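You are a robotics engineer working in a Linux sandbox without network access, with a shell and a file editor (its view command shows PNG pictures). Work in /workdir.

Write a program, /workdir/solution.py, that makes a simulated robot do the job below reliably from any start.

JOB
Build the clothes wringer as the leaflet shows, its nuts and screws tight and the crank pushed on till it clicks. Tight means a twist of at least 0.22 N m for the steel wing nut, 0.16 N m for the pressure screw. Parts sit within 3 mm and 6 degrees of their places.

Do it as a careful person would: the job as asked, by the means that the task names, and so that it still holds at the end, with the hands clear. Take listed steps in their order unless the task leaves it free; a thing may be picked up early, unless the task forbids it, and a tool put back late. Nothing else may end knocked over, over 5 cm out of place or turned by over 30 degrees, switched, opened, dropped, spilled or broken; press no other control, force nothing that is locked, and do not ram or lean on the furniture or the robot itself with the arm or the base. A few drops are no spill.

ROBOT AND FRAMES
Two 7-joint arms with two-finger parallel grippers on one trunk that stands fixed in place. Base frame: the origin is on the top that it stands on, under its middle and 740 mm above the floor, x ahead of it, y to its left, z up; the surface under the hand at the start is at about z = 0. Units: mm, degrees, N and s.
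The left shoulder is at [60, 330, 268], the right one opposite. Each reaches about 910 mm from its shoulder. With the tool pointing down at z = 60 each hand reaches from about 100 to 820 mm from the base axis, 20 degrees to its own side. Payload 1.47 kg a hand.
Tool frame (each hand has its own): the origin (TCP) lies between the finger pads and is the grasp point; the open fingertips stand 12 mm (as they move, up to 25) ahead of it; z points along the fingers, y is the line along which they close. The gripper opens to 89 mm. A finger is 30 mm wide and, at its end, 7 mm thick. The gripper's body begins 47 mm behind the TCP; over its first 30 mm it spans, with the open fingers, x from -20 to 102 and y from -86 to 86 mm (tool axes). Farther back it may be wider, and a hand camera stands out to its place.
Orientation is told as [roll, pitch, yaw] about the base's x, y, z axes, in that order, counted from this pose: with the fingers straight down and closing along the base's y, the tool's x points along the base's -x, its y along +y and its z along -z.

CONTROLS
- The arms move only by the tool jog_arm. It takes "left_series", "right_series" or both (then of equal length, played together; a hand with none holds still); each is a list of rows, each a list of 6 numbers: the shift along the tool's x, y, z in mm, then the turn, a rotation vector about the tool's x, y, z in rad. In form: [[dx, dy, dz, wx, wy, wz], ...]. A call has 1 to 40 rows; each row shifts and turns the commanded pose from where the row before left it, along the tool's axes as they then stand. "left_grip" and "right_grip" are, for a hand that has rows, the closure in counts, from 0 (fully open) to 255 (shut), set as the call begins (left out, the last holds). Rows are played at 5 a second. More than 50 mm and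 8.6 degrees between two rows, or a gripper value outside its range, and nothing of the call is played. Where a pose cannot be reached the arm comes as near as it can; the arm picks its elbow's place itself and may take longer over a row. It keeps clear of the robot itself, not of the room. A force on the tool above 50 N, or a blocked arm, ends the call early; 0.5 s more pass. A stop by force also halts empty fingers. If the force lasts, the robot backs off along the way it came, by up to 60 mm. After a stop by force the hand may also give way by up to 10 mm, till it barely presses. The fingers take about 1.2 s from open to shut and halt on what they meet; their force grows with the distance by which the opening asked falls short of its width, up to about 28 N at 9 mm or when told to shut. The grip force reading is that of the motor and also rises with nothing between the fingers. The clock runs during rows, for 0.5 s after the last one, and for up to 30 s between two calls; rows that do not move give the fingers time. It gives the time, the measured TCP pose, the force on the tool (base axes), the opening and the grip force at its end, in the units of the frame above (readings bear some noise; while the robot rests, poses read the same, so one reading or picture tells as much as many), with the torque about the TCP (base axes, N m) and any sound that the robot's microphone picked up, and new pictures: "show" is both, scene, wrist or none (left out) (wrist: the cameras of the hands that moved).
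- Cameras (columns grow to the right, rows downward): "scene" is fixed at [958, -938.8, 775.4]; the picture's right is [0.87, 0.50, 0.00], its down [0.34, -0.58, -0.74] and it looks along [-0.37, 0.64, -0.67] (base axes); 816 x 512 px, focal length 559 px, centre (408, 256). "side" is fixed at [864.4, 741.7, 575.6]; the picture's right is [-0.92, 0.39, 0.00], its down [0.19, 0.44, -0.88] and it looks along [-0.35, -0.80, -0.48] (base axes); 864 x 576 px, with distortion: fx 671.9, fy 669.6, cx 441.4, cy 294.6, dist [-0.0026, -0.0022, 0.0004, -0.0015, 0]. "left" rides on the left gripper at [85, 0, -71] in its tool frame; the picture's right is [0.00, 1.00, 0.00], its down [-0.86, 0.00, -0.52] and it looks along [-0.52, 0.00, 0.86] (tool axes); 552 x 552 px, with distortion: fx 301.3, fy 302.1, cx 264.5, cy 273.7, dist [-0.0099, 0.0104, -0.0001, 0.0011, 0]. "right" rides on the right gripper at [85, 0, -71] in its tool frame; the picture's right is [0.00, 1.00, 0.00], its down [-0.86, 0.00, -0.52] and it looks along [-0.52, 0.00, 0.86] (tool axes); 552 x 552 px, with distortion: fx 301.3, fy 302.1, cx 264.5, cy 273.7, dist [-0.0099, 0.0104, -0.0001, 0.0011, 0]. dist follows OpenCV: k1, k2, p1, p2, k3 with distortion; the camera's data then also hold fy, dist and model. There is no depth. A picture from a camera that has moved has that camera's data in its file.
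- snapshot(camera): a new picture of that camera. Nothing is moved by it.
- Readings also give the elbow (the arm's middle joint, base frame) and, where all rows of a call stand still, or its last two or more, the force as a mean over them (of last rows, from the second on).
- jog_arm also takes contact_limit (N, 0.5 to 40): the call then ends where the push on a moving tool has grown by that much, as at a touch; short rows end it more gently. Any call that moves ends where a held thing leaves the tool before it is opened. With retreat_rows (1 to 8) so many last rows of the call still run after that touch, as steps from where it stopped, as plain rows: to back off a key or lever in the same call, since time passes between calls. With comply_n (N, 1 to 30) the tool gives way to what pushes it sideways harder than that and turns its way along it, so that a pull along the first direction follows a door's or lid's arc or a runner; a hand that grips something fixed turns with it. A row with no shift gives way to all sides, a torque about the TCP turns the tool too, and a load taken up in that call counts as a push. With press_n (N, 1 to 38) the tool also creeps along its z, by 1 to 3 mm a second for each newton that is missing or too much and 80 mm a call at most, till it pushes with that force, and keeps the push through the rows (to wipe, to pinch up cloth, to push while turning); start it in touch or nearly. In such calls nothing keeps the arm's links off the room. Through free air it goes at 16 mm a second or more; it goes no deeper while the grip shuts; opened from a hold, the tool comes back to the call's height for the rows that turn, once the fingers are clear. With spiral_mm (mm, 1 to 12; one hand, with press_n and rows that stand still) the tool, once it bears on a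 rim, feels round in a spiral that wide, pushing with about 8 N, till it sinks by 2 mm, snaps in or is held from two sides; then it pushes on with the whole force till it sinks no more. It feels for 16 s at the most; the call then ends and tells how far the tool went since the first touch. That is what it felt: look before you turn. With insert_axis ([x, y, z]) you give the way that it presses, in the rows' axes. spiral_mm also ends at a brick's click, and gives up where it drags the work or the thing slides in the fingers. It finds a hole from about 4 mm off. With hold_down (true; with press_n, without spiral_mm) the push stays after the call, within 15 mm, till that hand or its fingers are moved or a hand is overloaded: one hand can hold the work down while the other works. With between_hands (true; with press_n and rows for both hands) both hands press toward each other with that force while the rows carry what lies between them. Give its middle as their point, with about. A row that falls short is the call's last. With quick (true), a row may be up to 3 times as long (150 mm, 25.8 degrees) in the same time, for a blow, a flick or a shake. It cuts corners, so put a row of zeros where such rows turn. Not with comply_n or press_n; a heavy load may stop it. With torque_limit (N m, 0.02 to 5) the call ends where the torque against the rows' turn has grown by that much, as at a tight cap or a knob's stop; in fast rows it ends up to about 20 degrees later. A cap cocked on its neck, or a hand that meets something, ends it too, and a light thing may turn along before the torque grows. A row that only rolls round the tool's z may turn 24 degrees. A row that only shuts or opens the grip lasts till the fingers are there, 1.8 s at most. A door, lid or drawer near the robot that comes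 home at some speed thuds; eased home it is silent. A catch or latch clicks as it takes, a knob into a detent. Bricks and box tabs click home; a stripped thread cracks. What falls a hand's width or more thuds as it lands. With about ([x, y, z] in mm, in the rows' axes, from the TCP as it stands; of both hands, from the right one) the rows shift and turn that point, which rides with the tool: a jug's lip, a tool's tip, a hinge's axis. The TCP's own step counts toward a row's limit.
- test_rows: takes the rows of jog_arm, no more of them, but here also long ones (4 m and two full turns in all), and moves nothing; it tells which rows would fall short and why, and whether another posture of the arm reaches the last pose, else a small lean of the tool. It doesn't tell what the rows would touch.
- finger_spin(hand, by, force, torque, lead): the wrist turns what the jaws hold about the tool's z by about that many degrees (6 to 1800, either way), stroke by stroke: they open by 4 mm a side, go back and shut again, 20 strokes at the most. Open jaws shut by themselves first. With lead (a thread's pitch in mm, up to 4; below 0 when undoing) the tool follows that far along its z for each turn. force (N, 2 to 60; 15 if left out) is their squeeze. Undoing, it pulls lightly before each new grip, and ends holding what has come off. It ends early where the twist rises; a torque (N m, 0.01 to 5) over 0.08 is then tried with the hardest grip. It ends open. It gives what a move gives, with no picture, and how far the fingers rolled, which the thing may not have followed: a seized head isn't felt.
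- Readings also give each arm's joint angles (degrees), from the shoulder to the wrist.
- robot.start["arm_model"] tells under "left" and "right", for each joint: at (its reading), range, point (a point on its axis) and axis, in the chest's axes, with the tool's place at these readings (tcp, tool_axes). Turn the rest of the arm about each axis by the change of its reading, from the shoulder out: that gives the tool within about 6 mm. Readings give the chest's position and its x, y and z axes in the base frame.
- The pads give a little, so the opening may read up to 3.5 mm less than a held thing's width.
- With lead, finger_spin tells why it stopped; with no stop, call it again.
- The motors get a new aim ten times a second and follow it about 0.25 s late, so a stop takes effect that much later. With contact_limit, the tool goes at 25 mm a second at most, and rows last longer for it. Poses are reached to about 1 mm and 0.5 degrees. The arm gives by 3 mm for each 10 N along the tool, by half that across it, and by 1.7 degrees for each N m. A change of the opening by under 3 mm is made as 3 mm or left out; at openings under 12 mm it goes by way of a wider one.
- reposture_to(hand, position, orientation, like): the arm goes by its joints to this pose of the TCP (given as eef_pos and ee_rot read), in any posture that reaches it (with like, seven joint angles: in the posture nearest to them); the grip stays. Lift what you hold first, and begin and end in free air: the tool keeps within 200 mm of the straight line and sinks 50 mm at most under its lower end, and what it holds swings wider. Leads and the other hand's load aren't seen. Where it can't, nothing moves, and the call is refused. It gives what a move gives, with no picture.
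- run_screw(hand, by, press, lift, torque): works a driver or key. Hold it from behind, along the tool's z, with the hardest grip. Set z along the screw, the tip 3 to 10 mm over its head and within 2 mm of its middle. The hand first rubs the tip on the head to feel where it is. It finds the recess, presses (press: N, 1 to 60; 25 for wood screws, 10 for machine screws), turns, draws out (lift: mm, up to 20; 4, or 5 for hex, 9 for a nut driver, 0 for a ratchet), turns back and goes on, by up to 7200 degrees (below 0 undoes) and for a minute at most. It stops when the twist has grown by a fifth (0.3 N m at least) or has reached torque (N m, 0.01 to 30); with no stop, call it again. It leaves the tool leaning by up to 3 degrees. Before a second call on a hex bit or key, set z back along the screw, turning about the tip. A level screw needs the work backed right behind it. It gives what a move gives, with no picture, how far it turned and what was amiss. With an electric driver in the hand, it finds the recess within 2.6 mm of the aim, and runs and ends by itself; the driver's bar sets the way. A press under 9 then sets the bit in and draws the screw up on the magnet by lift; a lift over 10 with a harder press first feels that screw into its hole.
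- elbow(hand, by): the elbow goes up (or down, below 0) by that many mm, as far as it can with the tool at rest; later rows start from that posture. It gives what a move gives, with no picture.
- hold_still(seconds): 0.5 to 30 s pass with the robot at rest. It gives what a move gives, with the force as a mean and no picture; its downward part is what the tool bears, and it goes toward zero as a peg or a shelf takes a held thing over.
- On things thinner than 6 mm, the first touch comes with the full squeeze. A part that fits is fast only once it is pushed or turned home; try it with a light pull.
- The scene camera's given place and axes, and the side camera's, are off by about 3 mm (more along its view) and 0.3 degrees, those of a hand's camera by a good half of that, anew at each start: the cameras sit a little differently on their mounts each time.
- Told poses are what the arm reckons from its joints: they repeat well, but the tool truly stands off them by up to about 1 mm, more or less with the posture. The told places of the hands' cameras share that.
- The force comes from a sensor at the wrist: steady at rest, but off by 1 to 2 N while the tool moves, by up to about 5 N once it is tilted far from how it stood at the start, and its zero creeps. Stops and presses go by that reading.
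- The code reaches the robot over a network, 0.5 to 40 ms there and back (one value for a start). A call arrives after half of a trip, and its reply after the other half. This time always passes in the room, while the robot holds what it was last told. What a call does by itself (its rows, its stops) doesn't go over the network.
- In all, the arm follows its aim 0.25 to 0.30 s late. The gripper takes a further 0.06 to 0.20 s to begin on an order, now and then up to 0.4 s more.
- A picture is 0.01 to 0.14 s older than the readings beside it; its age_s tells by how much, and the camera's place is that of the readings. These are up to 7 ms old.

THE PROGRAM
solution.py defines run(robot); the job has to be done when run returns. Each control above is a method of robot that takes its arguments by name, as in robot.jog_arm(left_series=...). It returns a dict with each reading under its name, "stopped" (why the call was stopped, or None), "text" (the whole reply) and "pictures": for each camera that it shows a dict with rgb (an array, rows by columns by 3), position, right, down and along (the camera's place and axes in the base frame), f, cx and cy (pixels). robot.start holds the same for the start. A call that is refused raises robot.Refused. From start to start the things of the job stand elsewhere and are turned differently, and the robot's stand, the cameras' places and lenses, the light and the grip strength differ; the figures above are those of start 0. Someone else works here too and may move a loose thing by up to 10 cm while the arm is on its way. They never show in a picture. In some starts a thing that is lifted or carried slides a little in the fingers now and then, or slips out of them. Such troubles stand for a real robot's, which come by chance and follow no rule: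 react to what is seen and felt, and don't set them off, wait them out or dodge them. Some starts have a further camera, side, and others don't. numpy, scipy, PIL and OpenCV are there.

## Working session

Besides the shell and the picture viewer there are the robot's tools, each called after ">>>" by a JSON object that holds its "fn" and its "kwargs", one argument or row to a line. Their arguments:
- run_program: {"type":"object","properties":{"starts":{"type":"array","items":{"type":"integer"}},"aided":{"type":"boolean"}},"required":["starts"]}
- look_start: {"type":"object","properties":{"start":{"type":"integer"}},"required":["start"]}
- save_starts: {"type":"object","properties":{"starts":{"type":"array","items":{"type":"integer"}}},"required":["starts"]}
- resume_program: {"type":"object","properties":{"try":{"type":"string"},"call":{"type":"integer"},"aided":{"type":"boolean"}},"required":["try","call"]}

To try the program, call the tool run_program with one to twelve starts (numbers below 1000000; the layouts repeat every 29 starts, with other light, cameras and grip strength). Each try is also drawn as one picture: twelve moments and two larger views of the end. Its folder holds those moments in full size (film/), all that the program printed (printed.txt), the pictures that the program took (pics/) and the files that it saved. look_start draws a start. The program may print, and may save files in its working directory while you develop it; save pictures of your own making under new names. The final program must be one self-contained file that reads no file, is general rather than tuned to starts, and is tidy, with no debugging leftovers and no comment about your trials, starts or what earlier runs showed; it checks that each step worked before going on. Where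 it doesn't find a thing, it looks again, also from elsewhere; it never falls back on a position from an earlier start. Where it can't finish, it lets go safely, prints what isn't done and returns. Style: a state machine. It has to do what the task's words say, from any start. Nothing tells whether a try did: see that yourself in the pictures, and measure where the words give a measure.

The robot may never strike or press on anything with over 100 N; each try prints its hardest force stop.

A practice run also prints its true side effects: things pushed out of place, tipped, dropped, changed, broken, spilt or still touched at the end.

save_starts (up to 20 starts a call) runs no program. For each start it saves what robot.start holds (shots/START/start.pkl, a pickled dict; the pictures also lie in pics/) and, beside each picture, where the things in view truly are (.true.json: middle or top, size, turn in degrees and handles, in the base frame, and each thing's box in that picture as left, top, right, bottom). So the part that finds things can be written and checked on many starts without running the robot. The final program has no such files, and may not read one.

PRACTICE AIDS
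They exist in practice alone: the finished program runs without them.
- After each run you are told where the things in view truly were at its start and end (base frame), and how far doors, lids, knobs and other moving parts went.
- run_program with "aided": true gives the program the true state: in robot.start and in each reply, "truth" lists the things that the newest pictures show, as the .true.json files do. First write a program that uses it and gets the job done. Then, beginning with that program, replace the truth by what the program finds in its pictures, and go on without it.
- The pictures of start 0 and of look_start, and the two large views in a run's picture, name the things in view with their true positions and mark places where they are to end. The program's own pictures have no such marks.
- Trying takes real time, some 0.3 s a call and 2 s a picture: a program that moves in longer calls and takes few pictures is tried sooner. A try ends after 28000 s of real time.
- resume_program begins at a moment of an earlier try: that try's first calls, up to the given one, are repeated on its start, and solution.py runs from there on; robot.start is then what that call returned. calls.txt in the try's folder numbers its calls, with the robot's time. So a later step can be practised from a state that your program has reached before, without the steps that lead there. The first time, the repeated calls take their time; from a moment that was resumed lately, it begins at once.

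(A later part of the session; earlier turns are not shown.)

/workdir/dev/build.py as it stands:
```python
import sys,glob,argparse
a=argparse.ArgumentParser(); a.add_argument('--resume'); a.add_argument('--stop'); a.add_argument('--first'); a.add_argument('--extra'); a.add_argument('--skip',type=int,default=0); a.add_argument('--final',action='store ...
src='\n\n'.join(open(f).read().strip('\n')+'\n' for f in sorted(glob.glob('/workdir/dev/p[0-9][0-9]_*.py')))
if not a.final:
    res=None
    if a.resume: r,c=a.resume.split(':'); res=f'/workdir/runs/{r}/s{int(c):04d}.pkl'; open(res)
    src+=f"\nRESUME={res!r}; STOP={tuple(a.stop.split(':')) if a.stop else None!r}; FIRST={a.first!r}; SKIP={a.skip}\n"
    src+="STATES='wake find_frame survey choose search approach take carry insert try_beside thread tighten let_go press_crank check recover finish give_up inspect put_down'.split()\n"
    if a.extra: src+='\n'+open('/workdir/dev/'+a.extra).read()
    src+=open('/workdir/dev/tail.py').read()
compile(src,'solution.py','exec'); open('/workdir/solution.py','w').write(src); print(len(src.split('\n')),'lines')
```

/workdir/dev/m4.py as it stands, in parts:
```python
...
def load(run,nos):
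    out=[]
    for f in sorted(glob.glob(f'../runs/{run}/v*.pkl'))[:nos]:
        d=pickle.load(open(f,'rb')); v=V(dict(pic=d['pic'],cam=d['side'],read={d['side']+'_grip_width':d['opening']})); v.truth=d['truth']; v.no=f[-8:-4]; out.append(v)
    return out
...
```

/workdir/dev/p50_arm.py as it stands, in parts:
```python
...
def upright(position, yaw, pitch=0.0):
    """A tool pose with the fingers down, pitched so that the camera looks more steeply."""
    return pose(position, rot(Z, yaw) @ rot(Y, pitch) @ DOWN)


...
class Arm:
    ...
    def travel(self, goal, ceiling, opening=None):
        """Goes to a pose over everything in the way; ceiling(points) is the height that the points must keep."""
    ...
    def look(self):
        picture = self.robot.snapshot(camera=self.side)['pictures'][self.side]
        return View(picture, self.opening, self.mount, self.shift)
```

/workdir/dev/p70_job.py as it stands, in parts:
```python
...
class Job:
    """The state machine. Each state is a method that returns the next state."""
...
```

>>> {"fn": "run_program", "kwargs": {
  "starts": [26]
}}

```text
start 26: the program ran to its end; ended at 75 s after 43 calls; force stops 0; side effects: none; picture: runs/013_start26/film.png
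truly, at the start (base frame, mm): wringer frame middle [472.0, -199.0, 104.0], turned 88.0 degrees; drip pan middle [542.0, 16.0, 14.0], turned -176.0 degrees; plain roller middle [535.0, -424.0, 24.0], turned 85.0 degrees; crank roller middle [529.0, -496.0, 24.0], turned 85.0 degrees; brass bearing middle [622.0, -576.0, 14.0], turned -2.0 degrees; saddle block middle [466.0, -550.0, 18.0], turned -31.0 degrees; coil spring middle [600.0, -208.0, 16.0], turned 90.0 degrees; feed board middle [480.0, -643.0, 22.0], turned 169.0 degrees; brass bearing middle [563.0, -568.0, 14.0], turned 85.0 degrees; saddle block middle [409.0, -555.0, 18.0], turned 85.0 degrees; coil spring middle [660.0, -208.0, 16.0], turned 90.0 degrees; feed board middle [529.0, 226.0, 20.0], turned -176.0 degrees; pressure bar middle [538.0, 84.0, 20.0], turned -176.0 degrees; top beam middle [534.0, 153.0, 22.0], turned -176.0 degrees; steel wing nut middle [660.0, -320.0, 14.0], turned 90.0 degrees; pressure screw middle [602.0, -320.0, 29.0], turned 90.0 degrees
truly, at the end (base frame, mm): wringer frame middle [472.0, -199.0, 104.0], turned 88.0 degrees; drip pan middle [542.0, 16.0, 14.0], turned -176.0 degrees; plain roller middle [535.0, -424.0, 24.0], turned 85.0 degrees; crank roller middle [529.0, -496.0, 24.0], turned 85.0 degrees; brass bearing middle [622.0, -576.0, 14.0], turned -2.0 degrees; saddle block middle [466.0, -550.0, 18.0], turned -31.0 degrees; coil spring middle [600.0, -208.0, 16.0], turned 90.0 degrees; feed board middle [480.0, -643.0, 22.0], turned 169.0 degrees; brass bearing middle [563.0, -568.0, 14.0], turned 85.0 degrees; saddle block middle [409.0, -555.0, 18.0], turned 85.0 degrees; coil spring middle [660.0, -208.0, 16.0], turned 90.0 degrees; feed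 board middle [529.0, 226.0, 20.0], turned -176.0 degrees; pressure bar middle [538.0, 84.0, 20.0], turned -176.0 degrees; top beam middle [534.0, 153.0, 22.0], turned -176.0 degrees; steel wing nut middle [660.0, -320.0, 14.0], turned 90.0 degrees; pressure screw middle [602.0, -320.0, 29.0], turned 90.0 degrees
END ('survey', 'drip pan') calls 43 t 75.5 real 242
```

```bash
cd /workdir/runs; grep -vE '^    fit' 013_start26/log.txt | cut -c1-150 | head -60
```

```text
[0 t=0 r=0] wake: drip pan 
[4 t=11 r=31] find_frame: drip pan 
[6 t=12 r=36] survey: drip pan 
      J [18.  -2.8 -6.5 95.  -2.1 88.2 28.4] [ 98.1 324.  562.8] [511. 248. 380.]
      J [27.5  6.1  4.1 90.2 -5.2 86.7 81.1] [131.9 287.8 554. ] [494.  89. 343.]
      J [ 41.2  26.1   6.9  68.4  -9.1  92.1 127.9] [188.2 209.  507.9] [477. -62. 307.]
      J [ 46.9  36.9   5.6  53.3  -9.7  97.9 140.8] [205.  168.1 471. ] [ 470. -112.  295.]
      J [ 44.9  32.8   8.2  60.4 -11.   92.5 125.2] [197.9 182.  486. ] [ 470. -111.  295.]
      J [ 40.8  26.6  13.   71.3 -13.1  83.2  95.1] [186.  205.1 507. ] [ 471. -111.  295.]
      J [ 36.6  21.9  17.2  79.6 -14.5  75.2  65.6] [176.1 225.2 520.9] [ 470. -112.  295.]
      J [ 35.3  20.6  18.5  82.3 -15.1  72.6  56.5] [171.9 229.9 524.9] [ 470. -112.  295.]
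      J [ 33.   21.4  20.8  81.1 -14.1  73.7  39.1] [178.  231.1 523.1] [ 470. -112.  295.]
      J [ 29.   24.   25.3  77.6 -12.8  77.    7. ] [191.  231.9 516. ] [ 470. -112.  295.]
      J [ 24.7  26.7  30.3  74.5 -11.7  80.  -25. ] [205.  234.1 509.9] [ 470. -112.  295.]
      J [ 21.   29.9  35.5  71.  -11.8  83.2 -56.4] [220.  235.9 500.8] [ 471. -112.  295.]
      J [ 17.7  33.5  40.8  67.4 -12.4  86.6 -85.9] [234.9 238.  490. ] [ 470. -112.  296.]
      J [ 16.9  34.8  42.4  66.1 -12.9  87.8 -95.3] [240.  237.9 486.1] [ 470. -112.  295.]
      J [ 13.6  28.5  40.   75.  -10.3  83.  -82.3] [221.8 256.  506. ] [476. -85. 291.]
      J [ 10.1  17.6  34.7  89.3  -6.6  74.7 -57.3] [182.2 278.3 534.1] [485. -33. 284.]
      J [  8.3   8.9  29.7 100.5  -4.8  67.6 -31.8] [145.9 291.  549.7] [494.  17. 276.]
      J [  6.5   1.7  25.6 110.5  -4.3  60.4  -5.7] [113.  301.1 560. ] [503.  67. 269.]
      J [  3.9  -3.9  22.8 118.7  -4.5  53.5  19.4] [ 87. 308. 564.] [513. 116. 262.]
      J [  2.8  -5.3  22.3 121.   -4.9  51.3  27.7] [ 80.  308.8 564. ] [516. 132. 260.]
      J [ -0.7  -9.   15.5 115.8   0.1  63.7  14.5] [ 64.1 316.  565.1] [516. 209. 307.]
   #33 jog_arm  ['the left upper arm leant on something, up to 5 N']
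      J [-7.3 -3.9  5.9 95.8  0.5 86.7 -1.5] [ 93.2 328.9 564.1] [520. 339. 385.]
      J [-8.5 -1.7  4.4 90.5  0.2 91.2 -4.1] [104.1 333.  562. ] [519. 362. 400.]
Traceback (most recent call last):
  File "solution.py", line 1891, in _run
    job.run()
    ~~~~~~~^^
  File "solution.py", line 1363, in run
    state = state()
  File "solution.py", line 1861, in g
    out = f(s)
  File "solution.py", line 1450, in survey
    self.go(arm, upright(spot + (-15, 0, 260 if tray else 240), 180, 14))
    ~~~~~~~^^^^^^^^^^^^^^^^^^^^^^^^^^^^^^^^^^^^^^^^^^^^^^^^^^^^^^^^^^^^^^
  File "solution.py", line 1385, in go
    arm.travel(goal, self.bench.ceiling, opening)
    ~~~~~~~~~~^^^^^^^^^^^^^^^^^^^^^^^^^^^^^^^^^^^
  File "solution.py", line 1809, in _tr
    _travel(s, goal, *a, **k); DEV.setdefault('elbow', []).append((DEV['calls'], s.side, s.read('elbow'))); DEV.setdefault('lag', []).append((DEV['cal
    ~~~~~~~^^^^^^^^^^^^^^^^^^
  File "solution.py", line 811, in travel
    stopped = self.play(paced(path, 36.0 if self.load else 48.0, 8.2), opening, rest=1)
  File "solution.py", line 1760, in _ap
    return _aplay(s, poses, opening, rest, **o)
  File "solution.py", line 770, in play
    stopped = self.call('jog_arm', **{f'{self.side}_series': rows}, **options)['stopped']
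              ~~~~~~~~~^^^^^^^^^^^^^^^^^^^^^^^^^^^^^^^^^^^^^^^^^^^^^^^^^^^^^^^
  File "solution.py", line 756, in call
    reply = getattr(self.robot, control)(**arguments)
  File "solution.py", line 1780, in g
    if rep['t'] > globals().get('T_MAX', 1e9): raise SystemError('dev time cap')
                                               ^^^^^^^^^^^^^^^^^^^^^^^^^^^^^^^^^
SystemError: dev time cap
END ('survey', 'drip pan') calls 43 t 75.5 real 242
```

```bash
cd /workdir/dev; cat > x3.py <<'E'
T_MAX = 75
def _ff(s):
    for k, (p, yaw, pitch) in enumerate((((560, 200, 420), 170, -40), ((560, 400, 420), 200, -40))):
        s.left.travel(upright(p, yaw, pitch), lambda points: 250.0, 89); s.left.look()
    s.right.travel(upright((380, -150, 420), 125, -40), lambda points: 250.0, 89); s.right.look()
    return None
Job.find_frame = _ff
E
python build.py --extra x3.py; python - <<'E'
import json,glob
for s in (1,16,22,26,5,8):
    d=json.load(open(f'/workdir/shots/{s}/pics/000_scene.true.json')); d=d if isinstance(d,list) else d.get('things',d)
    print(s,[t['centre'] for t in d if 'frame' in t['name']])
E
```

```text
1894 lines
1 [[446.0, -176.0, 104.0]]
16 [[467.0, -212.0, 104.0]]
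22 [[454.0, -201.0, 104.0]]
26 [[472.0, -199.0, 104.0]]
5 [[450.0, -200.0, 104.0]]
8 [[441.0, -11.0, 104.0]]
```

>>> {"fn": "run_program", "kwargs": {
  "starts": [26]
}}

```text
start 26: the program ran to its end; ended at 20 s after 13 calls; force stops 0; side effects: none; picture: runs/014_start26/film.png
truly, at the start (base frame, mm): wringer frame middle [472.0, -199.0, 104.0], turned 88.0 degrees; drip pan middle [542.0, 16.0, 14.0], turned -176.0 degrees; plain roller middle [535.0, -424.0, 24.0], turned 85.0 degrees; crank roller middle [529.0, -496.0, 24.0], turned 85.0 degrees; brass bearing middle [622.0, -576.0, 14.0], turned -2.0 degrees; saddle block middle [466.0, -550.0, 18.0], turned -31.0 degrees; coil spring middle [600.0, -208.0, 16.0], turned 90.0 degrees; feed board middle [480.0, -643.0, 22.0], turned 169.0 degrees; brass bearing middle [563.0, -568.0, 14.0], turned 85.0 degrees; saddle block middle [409.0, -555.0, 18.0], turned 85.0 degrees; coil spring middle [660.0, -208.0, 16.0], turned 90.0 degrees; feed board middle [529.0, 226.0, 20.0], turned -176.0 degrees; pressure bar middle [538.0, 84.0, 20.0], turned -176.0 degrees; top beam middle [534.0, 153.0, 22.0], turned -176.0 degrees; steel wing nut middle [660.0, -320.0, 14.0], turned 90.0 degrees; pressure screw middle [602.0, -320.0, 29.0], turned 90.0 degrees
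truly, at the end (base frame, mm): wringer frame middle [472.0, -199.0, 104.0], turned 88.0 degrees; drip pan middle [542.0, 16.0, 14.0], turned -176.0 degrees; plain roller middle [535.0, -424.0, 24.0], turned 85.0 degrees; crank roller middle [529.0, -496.0, 24.0], turned 85.0 degrees; brass bearing middle [622.0, -576.0, 14.0], turned -2.0 degrees; saddle block middle [466.0, -550.0, 18.0], turned -31.0 degrees; coil spring middle [600.0, -208.0, 16.0], turned 90.0 degrees; feed board middle [480.0, -643.0, 22.0], turned 169.0 degrees; brass bearing middle [563.0, -568.0, 14.0], turned 85.0 degrees; saddle block middle [409.0, -555.0, 18.0], turned 85.0 degrees; coil spring middle [660.0, -208.0, 16.0], turned 90.0 degrees; feed board middle [529.0, 226.0, 20.0], turned -176.0 degrees; pressure bar middle [538.0, 84.0, 20.0], turned -176.0 degrees; top beam middle [534.0, 153.0, 22.0], turned -176.0 degrees; steel wing nut middle [660.0, -320.0, 14.0], turned 90.0 degrees; pressure screw middle [602.0, -320.0, 29.0], turned 90.0 degrees
END ('recover', 'drip pan') calls 13 t 19.9 real 60
```

```bash
cd /workdir/runs; cat 014_start26/log.txt | cut -c1-250; ls 014_start26 014_start26/pics
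```

```text
[0 t=0 r=0] wake: drip pan 
[4 t=11 r=29] find_frame: drip pan 
   #5 jog_arm  ['left hand out of reach, approached as far as the arm can: row 5 (row 5: the arm is stretched; short by 6.0 mm and 2.0 degrees)']
   #7 jog_arm  ['left hand out of reach, approached as far as the arm can: row 1 (row 1: the arm is stretched; short by 6.0 mm and 2.0 degrees)']
Setback: the left arm did not arrive: it fell short
[7 t=15 r=44] recover: drip pan 
[7 t=15 r=44] find_frame: drip pan 
   #8 jog_arm  ['left hand out of reach, approached as far as the arm can: row 1 (row 1: the arm is stretched; short by 5.0 mm and 1.0 degrees)']
   #10 jog_arm  ['left hand out of reach, approached as far as the arm can: row 1 (row 1: the arm is stretched; short by 7.0 mm and 2.0 degrees)']
Setback: the left arm did not arrive: it fell short
[10 t=18 r=52] recover: drip pan 
[10 t=18 r=52] find_frame: drip pan 
   #11 jog_arm  ['left hand out of reach, approached as far as the arm can: row 1 (row 1: the arm is stretched; short by 5.0 mm and 1.0 degrees)']
   #13 jog_arm  ['left hand out of reach, approached as far as the arm can: row 1 (row 1: the arm is stretched; short by 7.0 mm and 2.0 degrees)']
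Setback: the left arm did not arrive: it fell short
[13 t=20 r=60] recover: drip pan 
Not done: drip pan, right bearing, left bearing, plain roller, crank roller, right saddle, left saddle, right spring, left spring, pressure bar, top beam, right wing nut, left wing nut, right pressure screw, left pressure screw, near feed board, far 
END ('recover', 'drip pan') calls 13 t 19.9 real 60
014_start26:
calls.txt
elbow.pkl
film
film.png
fits.pkl
lag.pkl
log.txt
pics
printed.txt
s0000.pkl
s0004.pkl
s0007.pkl
s0010.pkl
s0013.pkl
solution.py

014_start26/pics:
000_left.json
000_left.png
000_right.json
000_right.png
000_scene.json
000_scene.png
000_side.json
000_side.png
```

```bash
cd /workdir/dev; ls -la; wc -l p*.py; cat p10_geom.py p20_shape.py
```

```text
total 292
drwxr-xr-x 3 agent agent  4096 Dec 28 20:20 .
drwxr-xr-x 7 agent agent  4096 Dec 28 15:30 ..
-rw-r--r-- 1 agent agent  1034 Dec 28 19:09 build.py
-rw-r--r-- 1 agent agent   999 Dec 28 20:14 crop.py
-rw-r--r-- 1 agent agent   498 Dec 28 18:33 e1.py
-rw-r--r-- 1 agent agent   798 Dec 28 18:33 e2.py
-rw-r--r-- 1 agent agent   987 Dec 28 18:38 ev1.py
-rw-r--r-- 1 agent agent  1210 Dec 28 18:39 ev2.py
-rw-r--r-- 1 agent agent  1118 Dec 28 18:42 ev3.py
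-rw-r--r-- 1 agent agent   614 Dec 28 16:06 ex1.py
-rw-r--r-- 1 agent agent  1417 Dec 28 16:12 ex2.py
-rw-r--r-- 1 agent agent  2407 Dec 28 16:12 ex_base.py
-rw-r--r-- 1 agent agent  2783 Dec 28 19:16 fake.py
-rw-r--r-- 1 agent agent  1039 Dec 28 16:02 frame.pkl
-rw-r--r-- 1 agent agent  2116 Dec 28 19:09 lib.py
-rw-r--r-- 1 agent agent   719 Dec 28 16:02 m2.py
-rw-r--r-- 1 agent agent  3682 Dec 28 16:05 m3.py
-rw-r--r-- 1 agent agent  1367 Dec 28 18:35 m4.py
-rw-r--r-- 1 agent agent   990 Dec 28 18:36 m5.py
-rw-r--r-- 1 agent agent   381 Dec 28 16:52 m6.py
-rw-r--r-- 1 agent agent   978 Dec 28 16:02 m_frame.py
-rw-r--r-- 1 agent agent  5706 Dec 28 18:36 mfit.py
drwxr-xr-x 2 agent agent  4096 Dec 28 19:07 old1
-rw-r--r-- 1 agent agent  1697 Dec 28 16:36 p10_geom.py
-rw-r--r-- 1 agent agent  7806 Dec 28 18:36 p20_shape.py
-rw-r--r-- 1 agent agent  6247 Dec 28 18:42 p30_parts.py
-rw-r--r-- 1 agent agent 14340 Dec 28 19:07 p40_vision.py
-rw-r--r-- 1 agent agent 11114 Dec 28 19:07 p50_arm.py
-rw-r--r-- 1 agent agent 18079 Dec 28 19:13 p60_plan.py
-rw-r--r-- 1 agent agent  5835 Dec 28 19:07 p65_way.py
-rw-r--r-- 1 agent agent 18849 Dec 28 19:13 p70_job.py
-rw-r--r-- 1 agent agent   430 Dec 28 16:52 show.py
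-rw-r--r-- 1 agent agent  1069 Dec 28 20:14 st.py
-rw-r--r-- 1 agent agent  1462 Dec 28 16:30 t1.py
-rw-r--r-- 1 agent agent   553 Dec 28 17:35 t10.py
-rw-r--r-- 1 agent agent   945 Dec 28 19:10 t11.py
-rw-r--r-- 1 agent agent  1230 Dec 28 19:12 t12.py
-rw-r--r-- 1 agent agent   843 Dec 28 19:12 t13.py
-rw-r--r-- 1 agent agent  1184 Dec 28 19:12 t14.py
-rw-r--r-- 1 agent agent   607 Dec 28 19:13 t15.py
-rw-r--r-- 1 agent agent   725 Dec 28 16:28 t2.py
-rw-r--r-- 1 agent agent  2624 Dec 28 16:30 t3.py
-rw-r--r-- 1 agent agent  1396 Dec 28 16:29 t4.py
-rw-r--r-- 1 agent agent   925 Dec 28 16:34 t5.py
-rw-r--r-- 1 agent agent  1756 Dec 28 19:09 t6.py
-rw-r--r-- 1 agent agent  1148 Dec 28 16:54 t7.py
-rw-r--r-- 1 agent agent  1036 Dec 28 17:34 t8.py
-rw-r--r-- 1 agent agent  1238 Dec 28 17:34 t9.py
-rw-r--r-- 1 agent agent  8468 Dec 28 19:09 tail.py
-rw-r--r-- 1 agent agent  1571 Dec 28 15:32 tools.py
-rw-r--r-- 1 agent agent  5858 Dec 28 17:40 x1.py
-rw-r--r-- 1 agent agent  1654 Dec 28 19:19 x2.py
-rw-r--r-- 1 agent agent   346 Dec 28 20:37 x3.py
   73 p10_geom.py
  142 p20_shape.py
  138 p30_parts.py
  254 p40_vision.py
  223 p50_arm.py
  369 p60_plan.py
  126 p65_way.py
  408 p70_job.py
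 1733 total
import functools
import itertools
from dataclasses import dataclass

import cv2
import numpy as np
from scipy import fft
from scipy.spatial.transform import Rotation

X, Y, Z = np.eye(3)
DOWN = np.diag([-1.0, 1.0, -1.0])


# ---------------------------------------------------------------- poses

def rot(axis, degrees):
    return Rotation.from_rotvec(np.radians(degrees) * np.asarray(axis, float)).as_matrix()


def pose(position=(0, 0, 0), rotation=None):
    result = np.eye(4)
    result[:3, 3] = position
    if rotation is not None:
        result[:3, :3] = rotation
    return result


def flat(x, y, z, yaw):
    return pose((x, y, z), rot(Z, yaw))


def inverse(t):
    return pose(-t[:3, :3].T @ t[:3, 3], t[:3, :3].T)


def apply(t, points):
    return np.asarray(points, float) @ t[:3, :3].T + t[:3, 3]


def shifted(t, offset):
    return pose(t[:3, 3] + offset, t[:3, :3])


def twist(step):
    """The pose for a small shift (mm) and turn (rad)."""
    return pose(step[:3], Rotation.from_rotvec(step[3:]).as_matrix())


def untwist(t):
    return np.r_[t[:3, 3], Rotation.from_matrix(t[:3, :3]).as_rotvec()]


def yaw_of(t):
    return float(np.degrees(np.arctan2(t[1, 0], t[0, 0])))


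def tilt_of(t):
    return float(np.degrees(np.arccos(np.clip(t[2, 2], -1, 1))))


def wrap(degrees, period=360.0):
    return (degrees + period / 2) % period - period / 2


def gap(a, b):
    """Distance (mm) and angle (degrees) between two poses."""
    step = untwist(inverse(a) @ b)
    return float(np.linalg.norm(step[:3])), float(np.degrees(np.linalg.norm(step[3:])))


def unit(v):
    v = np.asarray(v, float)
    return v / np.maximum(np.linalg.norm(v, axis=-1, keepdims=True), 1e-9)
# ---------------------------------------------------------------- solid models

class Prism:
    """A convex outline, drawn in the two axes that follow `axis`, pulled out along it."""

    def __init__(self, outline, axis, low, high, paint=None):
        outline = np.asarray(outline, float)
        side = np.roll(outline, -1, 0) - outline
        if np.sum(outline[:, 0] * side[:, 1] - outline[:, 1] * side[:, 0]) < 0:
            outline = outline[::-1]
            side = np.roll(outline, -1, 0) - outline
        self.along, self.across = np.eye(3)[axis], np.eye(3)[[(axis + 1) % 3, (axis + 2) % 3]]
        self.low, self.high, self.paint = min(low, high), max(low, high), paint
        self.ring = outline @ self.across
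        self.walls = unit(np.c_[side[:, 1], -side[:, 0]]) @ self.across
        self.normals = np.vstack([self.walls, -self.along, self.along])
        self.offsets = np.r_[np.sum(self.walls * self.ring, 1), -self.low, self.high]
        self.corners = np.vstack([self.ring + self.along * self.low, self.ring + self.along * self.high])

    def edges(self, spacing):
        """Rows of a point, the piece of edge that it stands for and the normals of the faces that meet there."""
        count = len(self.ring)
        for i in range(count):
            j = (i + 1) % count
            yield self.line(i, i + count, self.walls[i - 1], self.walls[i], spacing)
            yield self.line(i, j, self.walls[i], -self.along, spacing)
            yield self.line(i + count, j + count, self.walls[i], self.along, spacing)

    def line(self, i, j, first, second, spacing):
        a, b = self.corners[i], self.corners[j]
        length = np.linalg.norm(b - a)
        count = max(1, int(round(length / min(spacing, max(length / 5, 1.5)))))
        points = a + np.outer((np.arange(count) + 0.5) / count, b - a)
        return np.hstack([points, np.tile(np.r_[(b - a) / count, first, second], (count, 1))])

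    def outline(self, eye, spacing):
        return np.zeros((0, 12))

    def inner(self):
        """Points well inside, more of them in a larger solid."""
        middle, size = self.corners.mean(0), np.sort(np.ptp(self.corners, axis=0))
        count = int(np.clip(size[1] * size[2] / 120, 2, 40))
        mix = np.random.default_rng(0).dirichlet(np.full(len(self.corners), 1.5 / len(self.corners)), count)
        return middle + 0.7 * (mix @ self.corners - middle)


class Cylinder(Prism):
    def __init__(self, centre, radius, axis, low, high, paint=None, rims=(True, True)):
        angles = np.arange(16) * np.pi / 8
        super().__init__(np.asarray(centre) + radius * np.c_[np.cos(angles), np.sin(angles)], axis, low, high, paint)
        self.centre, self.radius, self.rims = np.asarray(centre, float) @ self.across, radius, rims

    def edges(self, spacing):
        for height, sign, shown in zip((self.low, self.high), (-1, 1), self.rims):
            if shown:
                yield circle(self.centre + self.along * height, self.radius, self.along * sign, self.across)

    def outline(self, eye, spacing):
        """The two lines along which the round wall turns away from the eye."""
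        toward = eye - self.centre - self.along * (eye @ self.along)
        sine = min(self.radius / max(np.linalg.norm(toward), 1e-6), 0.999)
        toward = unit(toward)
        length = self.high - self.low
        count = max(2, int(round(length / min(spacing, max(length / 5, 1.5)))))
        heights = self.low + (np.arange(count) + 0.5) / count * length
        rows = []
        for sign in (-1, 1):
            out = toward * sine + sign * np.cross(self.along, toward) * np.sqrt(1 - sine ** 2)
            points = self.centre + out * self.radius + np.outer(heights, self.along)
            rows.append(np.hstack([points, np.tile(np.r_[self.along * length / count, out, toward], (count, 1))]))
        return np.vstack(rows)


def circle(centre, radius, normal, across, hole=False):
    count = int(np.clip(radius * 3, 12, 24))
    angles = (np.arange(count) + 0.5) * 2 * np.pi / count
    out = np.c_[np.cos(angles), np.sin(angles)] @ across
    face = np.tile(normal, (count, 1))
    pieces = np.cross(face, out) * 2 * np.pi * radius / count
    return np.hstack([centre + radius * out, pieces, face if hole else out, face])


def box(xs, ys, zs, paint=None):
    return Prism([(xs[0], ys[0]), (xs[1], ys[0]), (xs[1], ys[1]), (xs[0], ys[1])], 2, zs[0], zs[1], paint)


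def hole(x, y, z, radius, facing=1):
    return circle(np.array([x, y, z], float), radius, Z * facing, np.eye(3)[:2], hole=True)


class Shape:
    """A union of convex solids, with points along its true edges, which may be rounded."""

    def __init__(self, solids, marks=(), spacing=8.0, rounding=0.0):
        self.solids, self.spacing, self.rounding = solids, spacing, rounding
        self.normals = np.vstack([s.normals for s in self.solids])
        self.offsets = np.concatenate([s.offsets for s in self.solids])
        self.starts = np.cumsum([0] + [len(s.offsets) for s in self.solids[:-1]])
        self.corners = np.vstack([s.corners for s in self.solids])
        self.low, self.high = self.corners.min(0), self.corners.max(0)
        rows = np.vstack([edge for s in solids for edge in s.edges(spacing)])
        self.skin = np.vstack([self.corners, rows[:, :3]] + [s.outline(eye, spacing)[:, :3] for s in solids
                                                            for eye in 1e4 * np.eye(3)])
        filled = sum(self.contains(rows[:, :3] + 0.4 * (a * rows[:, 6:9] + b * rows[:, 9:]), 0.0).astype(int)
                     for a, b in ((1, 1), (1, -1), (-1, 1)))
        concave = filled == 2
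        rows[concave, 6:] = np.tile(rows[concave, 6:9], 2)
        self.rows = np.vstack([rows[filled % 2 == 0], *marks])
        painted = [(s.paint, point) for s in solids if s.paint for point in s.inner()]
        self.paints = np.array([paint for paint, _ in painted])
        self.inner = np.array([point for _, point in painted]).reshape(-1, 3)

    def depth(self, points):
        """How far each point lies outside the shape, by the nearest face plane; negative inside."""
        return np.maximum.reduceat(points @ self.normals.T - self.offsets, self.starts, axis=1).min(1)

    def contains(self, points, margin):
        return self.depth(points) < margin

    def blocks(self, eye, points, margin=-0.25):
        """Whether the shape, grown by the margin, stands between the eye and each point."""
        rate = (points - eye) @ self.normals.T
        room = self.offsets + margin - self.normals @ eye
        cross = room / np.where(np.abs(rate) < 1e-9, 1e-9, rate)
        enter = np.maximum.reduceat(np.where(rate <= -1e-9, cross, 0.0), self.starts, axis=1)
        leave = np.minimum.reduceat(np.where(rate > -1e-9, cross, 1.0), self.starts, axis=1)
        return (enter < np.minimum(leave, 1.0)).any(1)

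    def seen(self, eye):
        """Points and tangents of the edges that face an eye given in the shape's own axes."""
        rows = np.vstack([self.rows] + [s.outline(eye, self.spacing) for s in self.solids])
        points, tangents, first, second = np.split(rows, 4, axis=1)
        sight, middle = unit(eye - points), first + second
        facing = np.c_[np.sum(sight * first, 1), np.sum(sight * second, 1)]
        grazed = unit(np.cross(tangents, sight))
        grazed *= np.sign(np.sum(grazed * middle, 1, keepdims=True))
        inset = np.where(facing.min(1, keepdims=True) > 0.2, unit(middle), grazed)
        inset -= middle / (1 + np.sum(first * second, 1, keepdims=True))
        inset[(np.arange(len(rows)) >= len(self.rows)) | np.all(first == second, 1)] = 0
        shown = facing.max(1) > 0.08
        shown[shown] = ~self.blocks(eye, points[shown])
        return (points + self.rounding * inset)[shown], tangents[shown]
```

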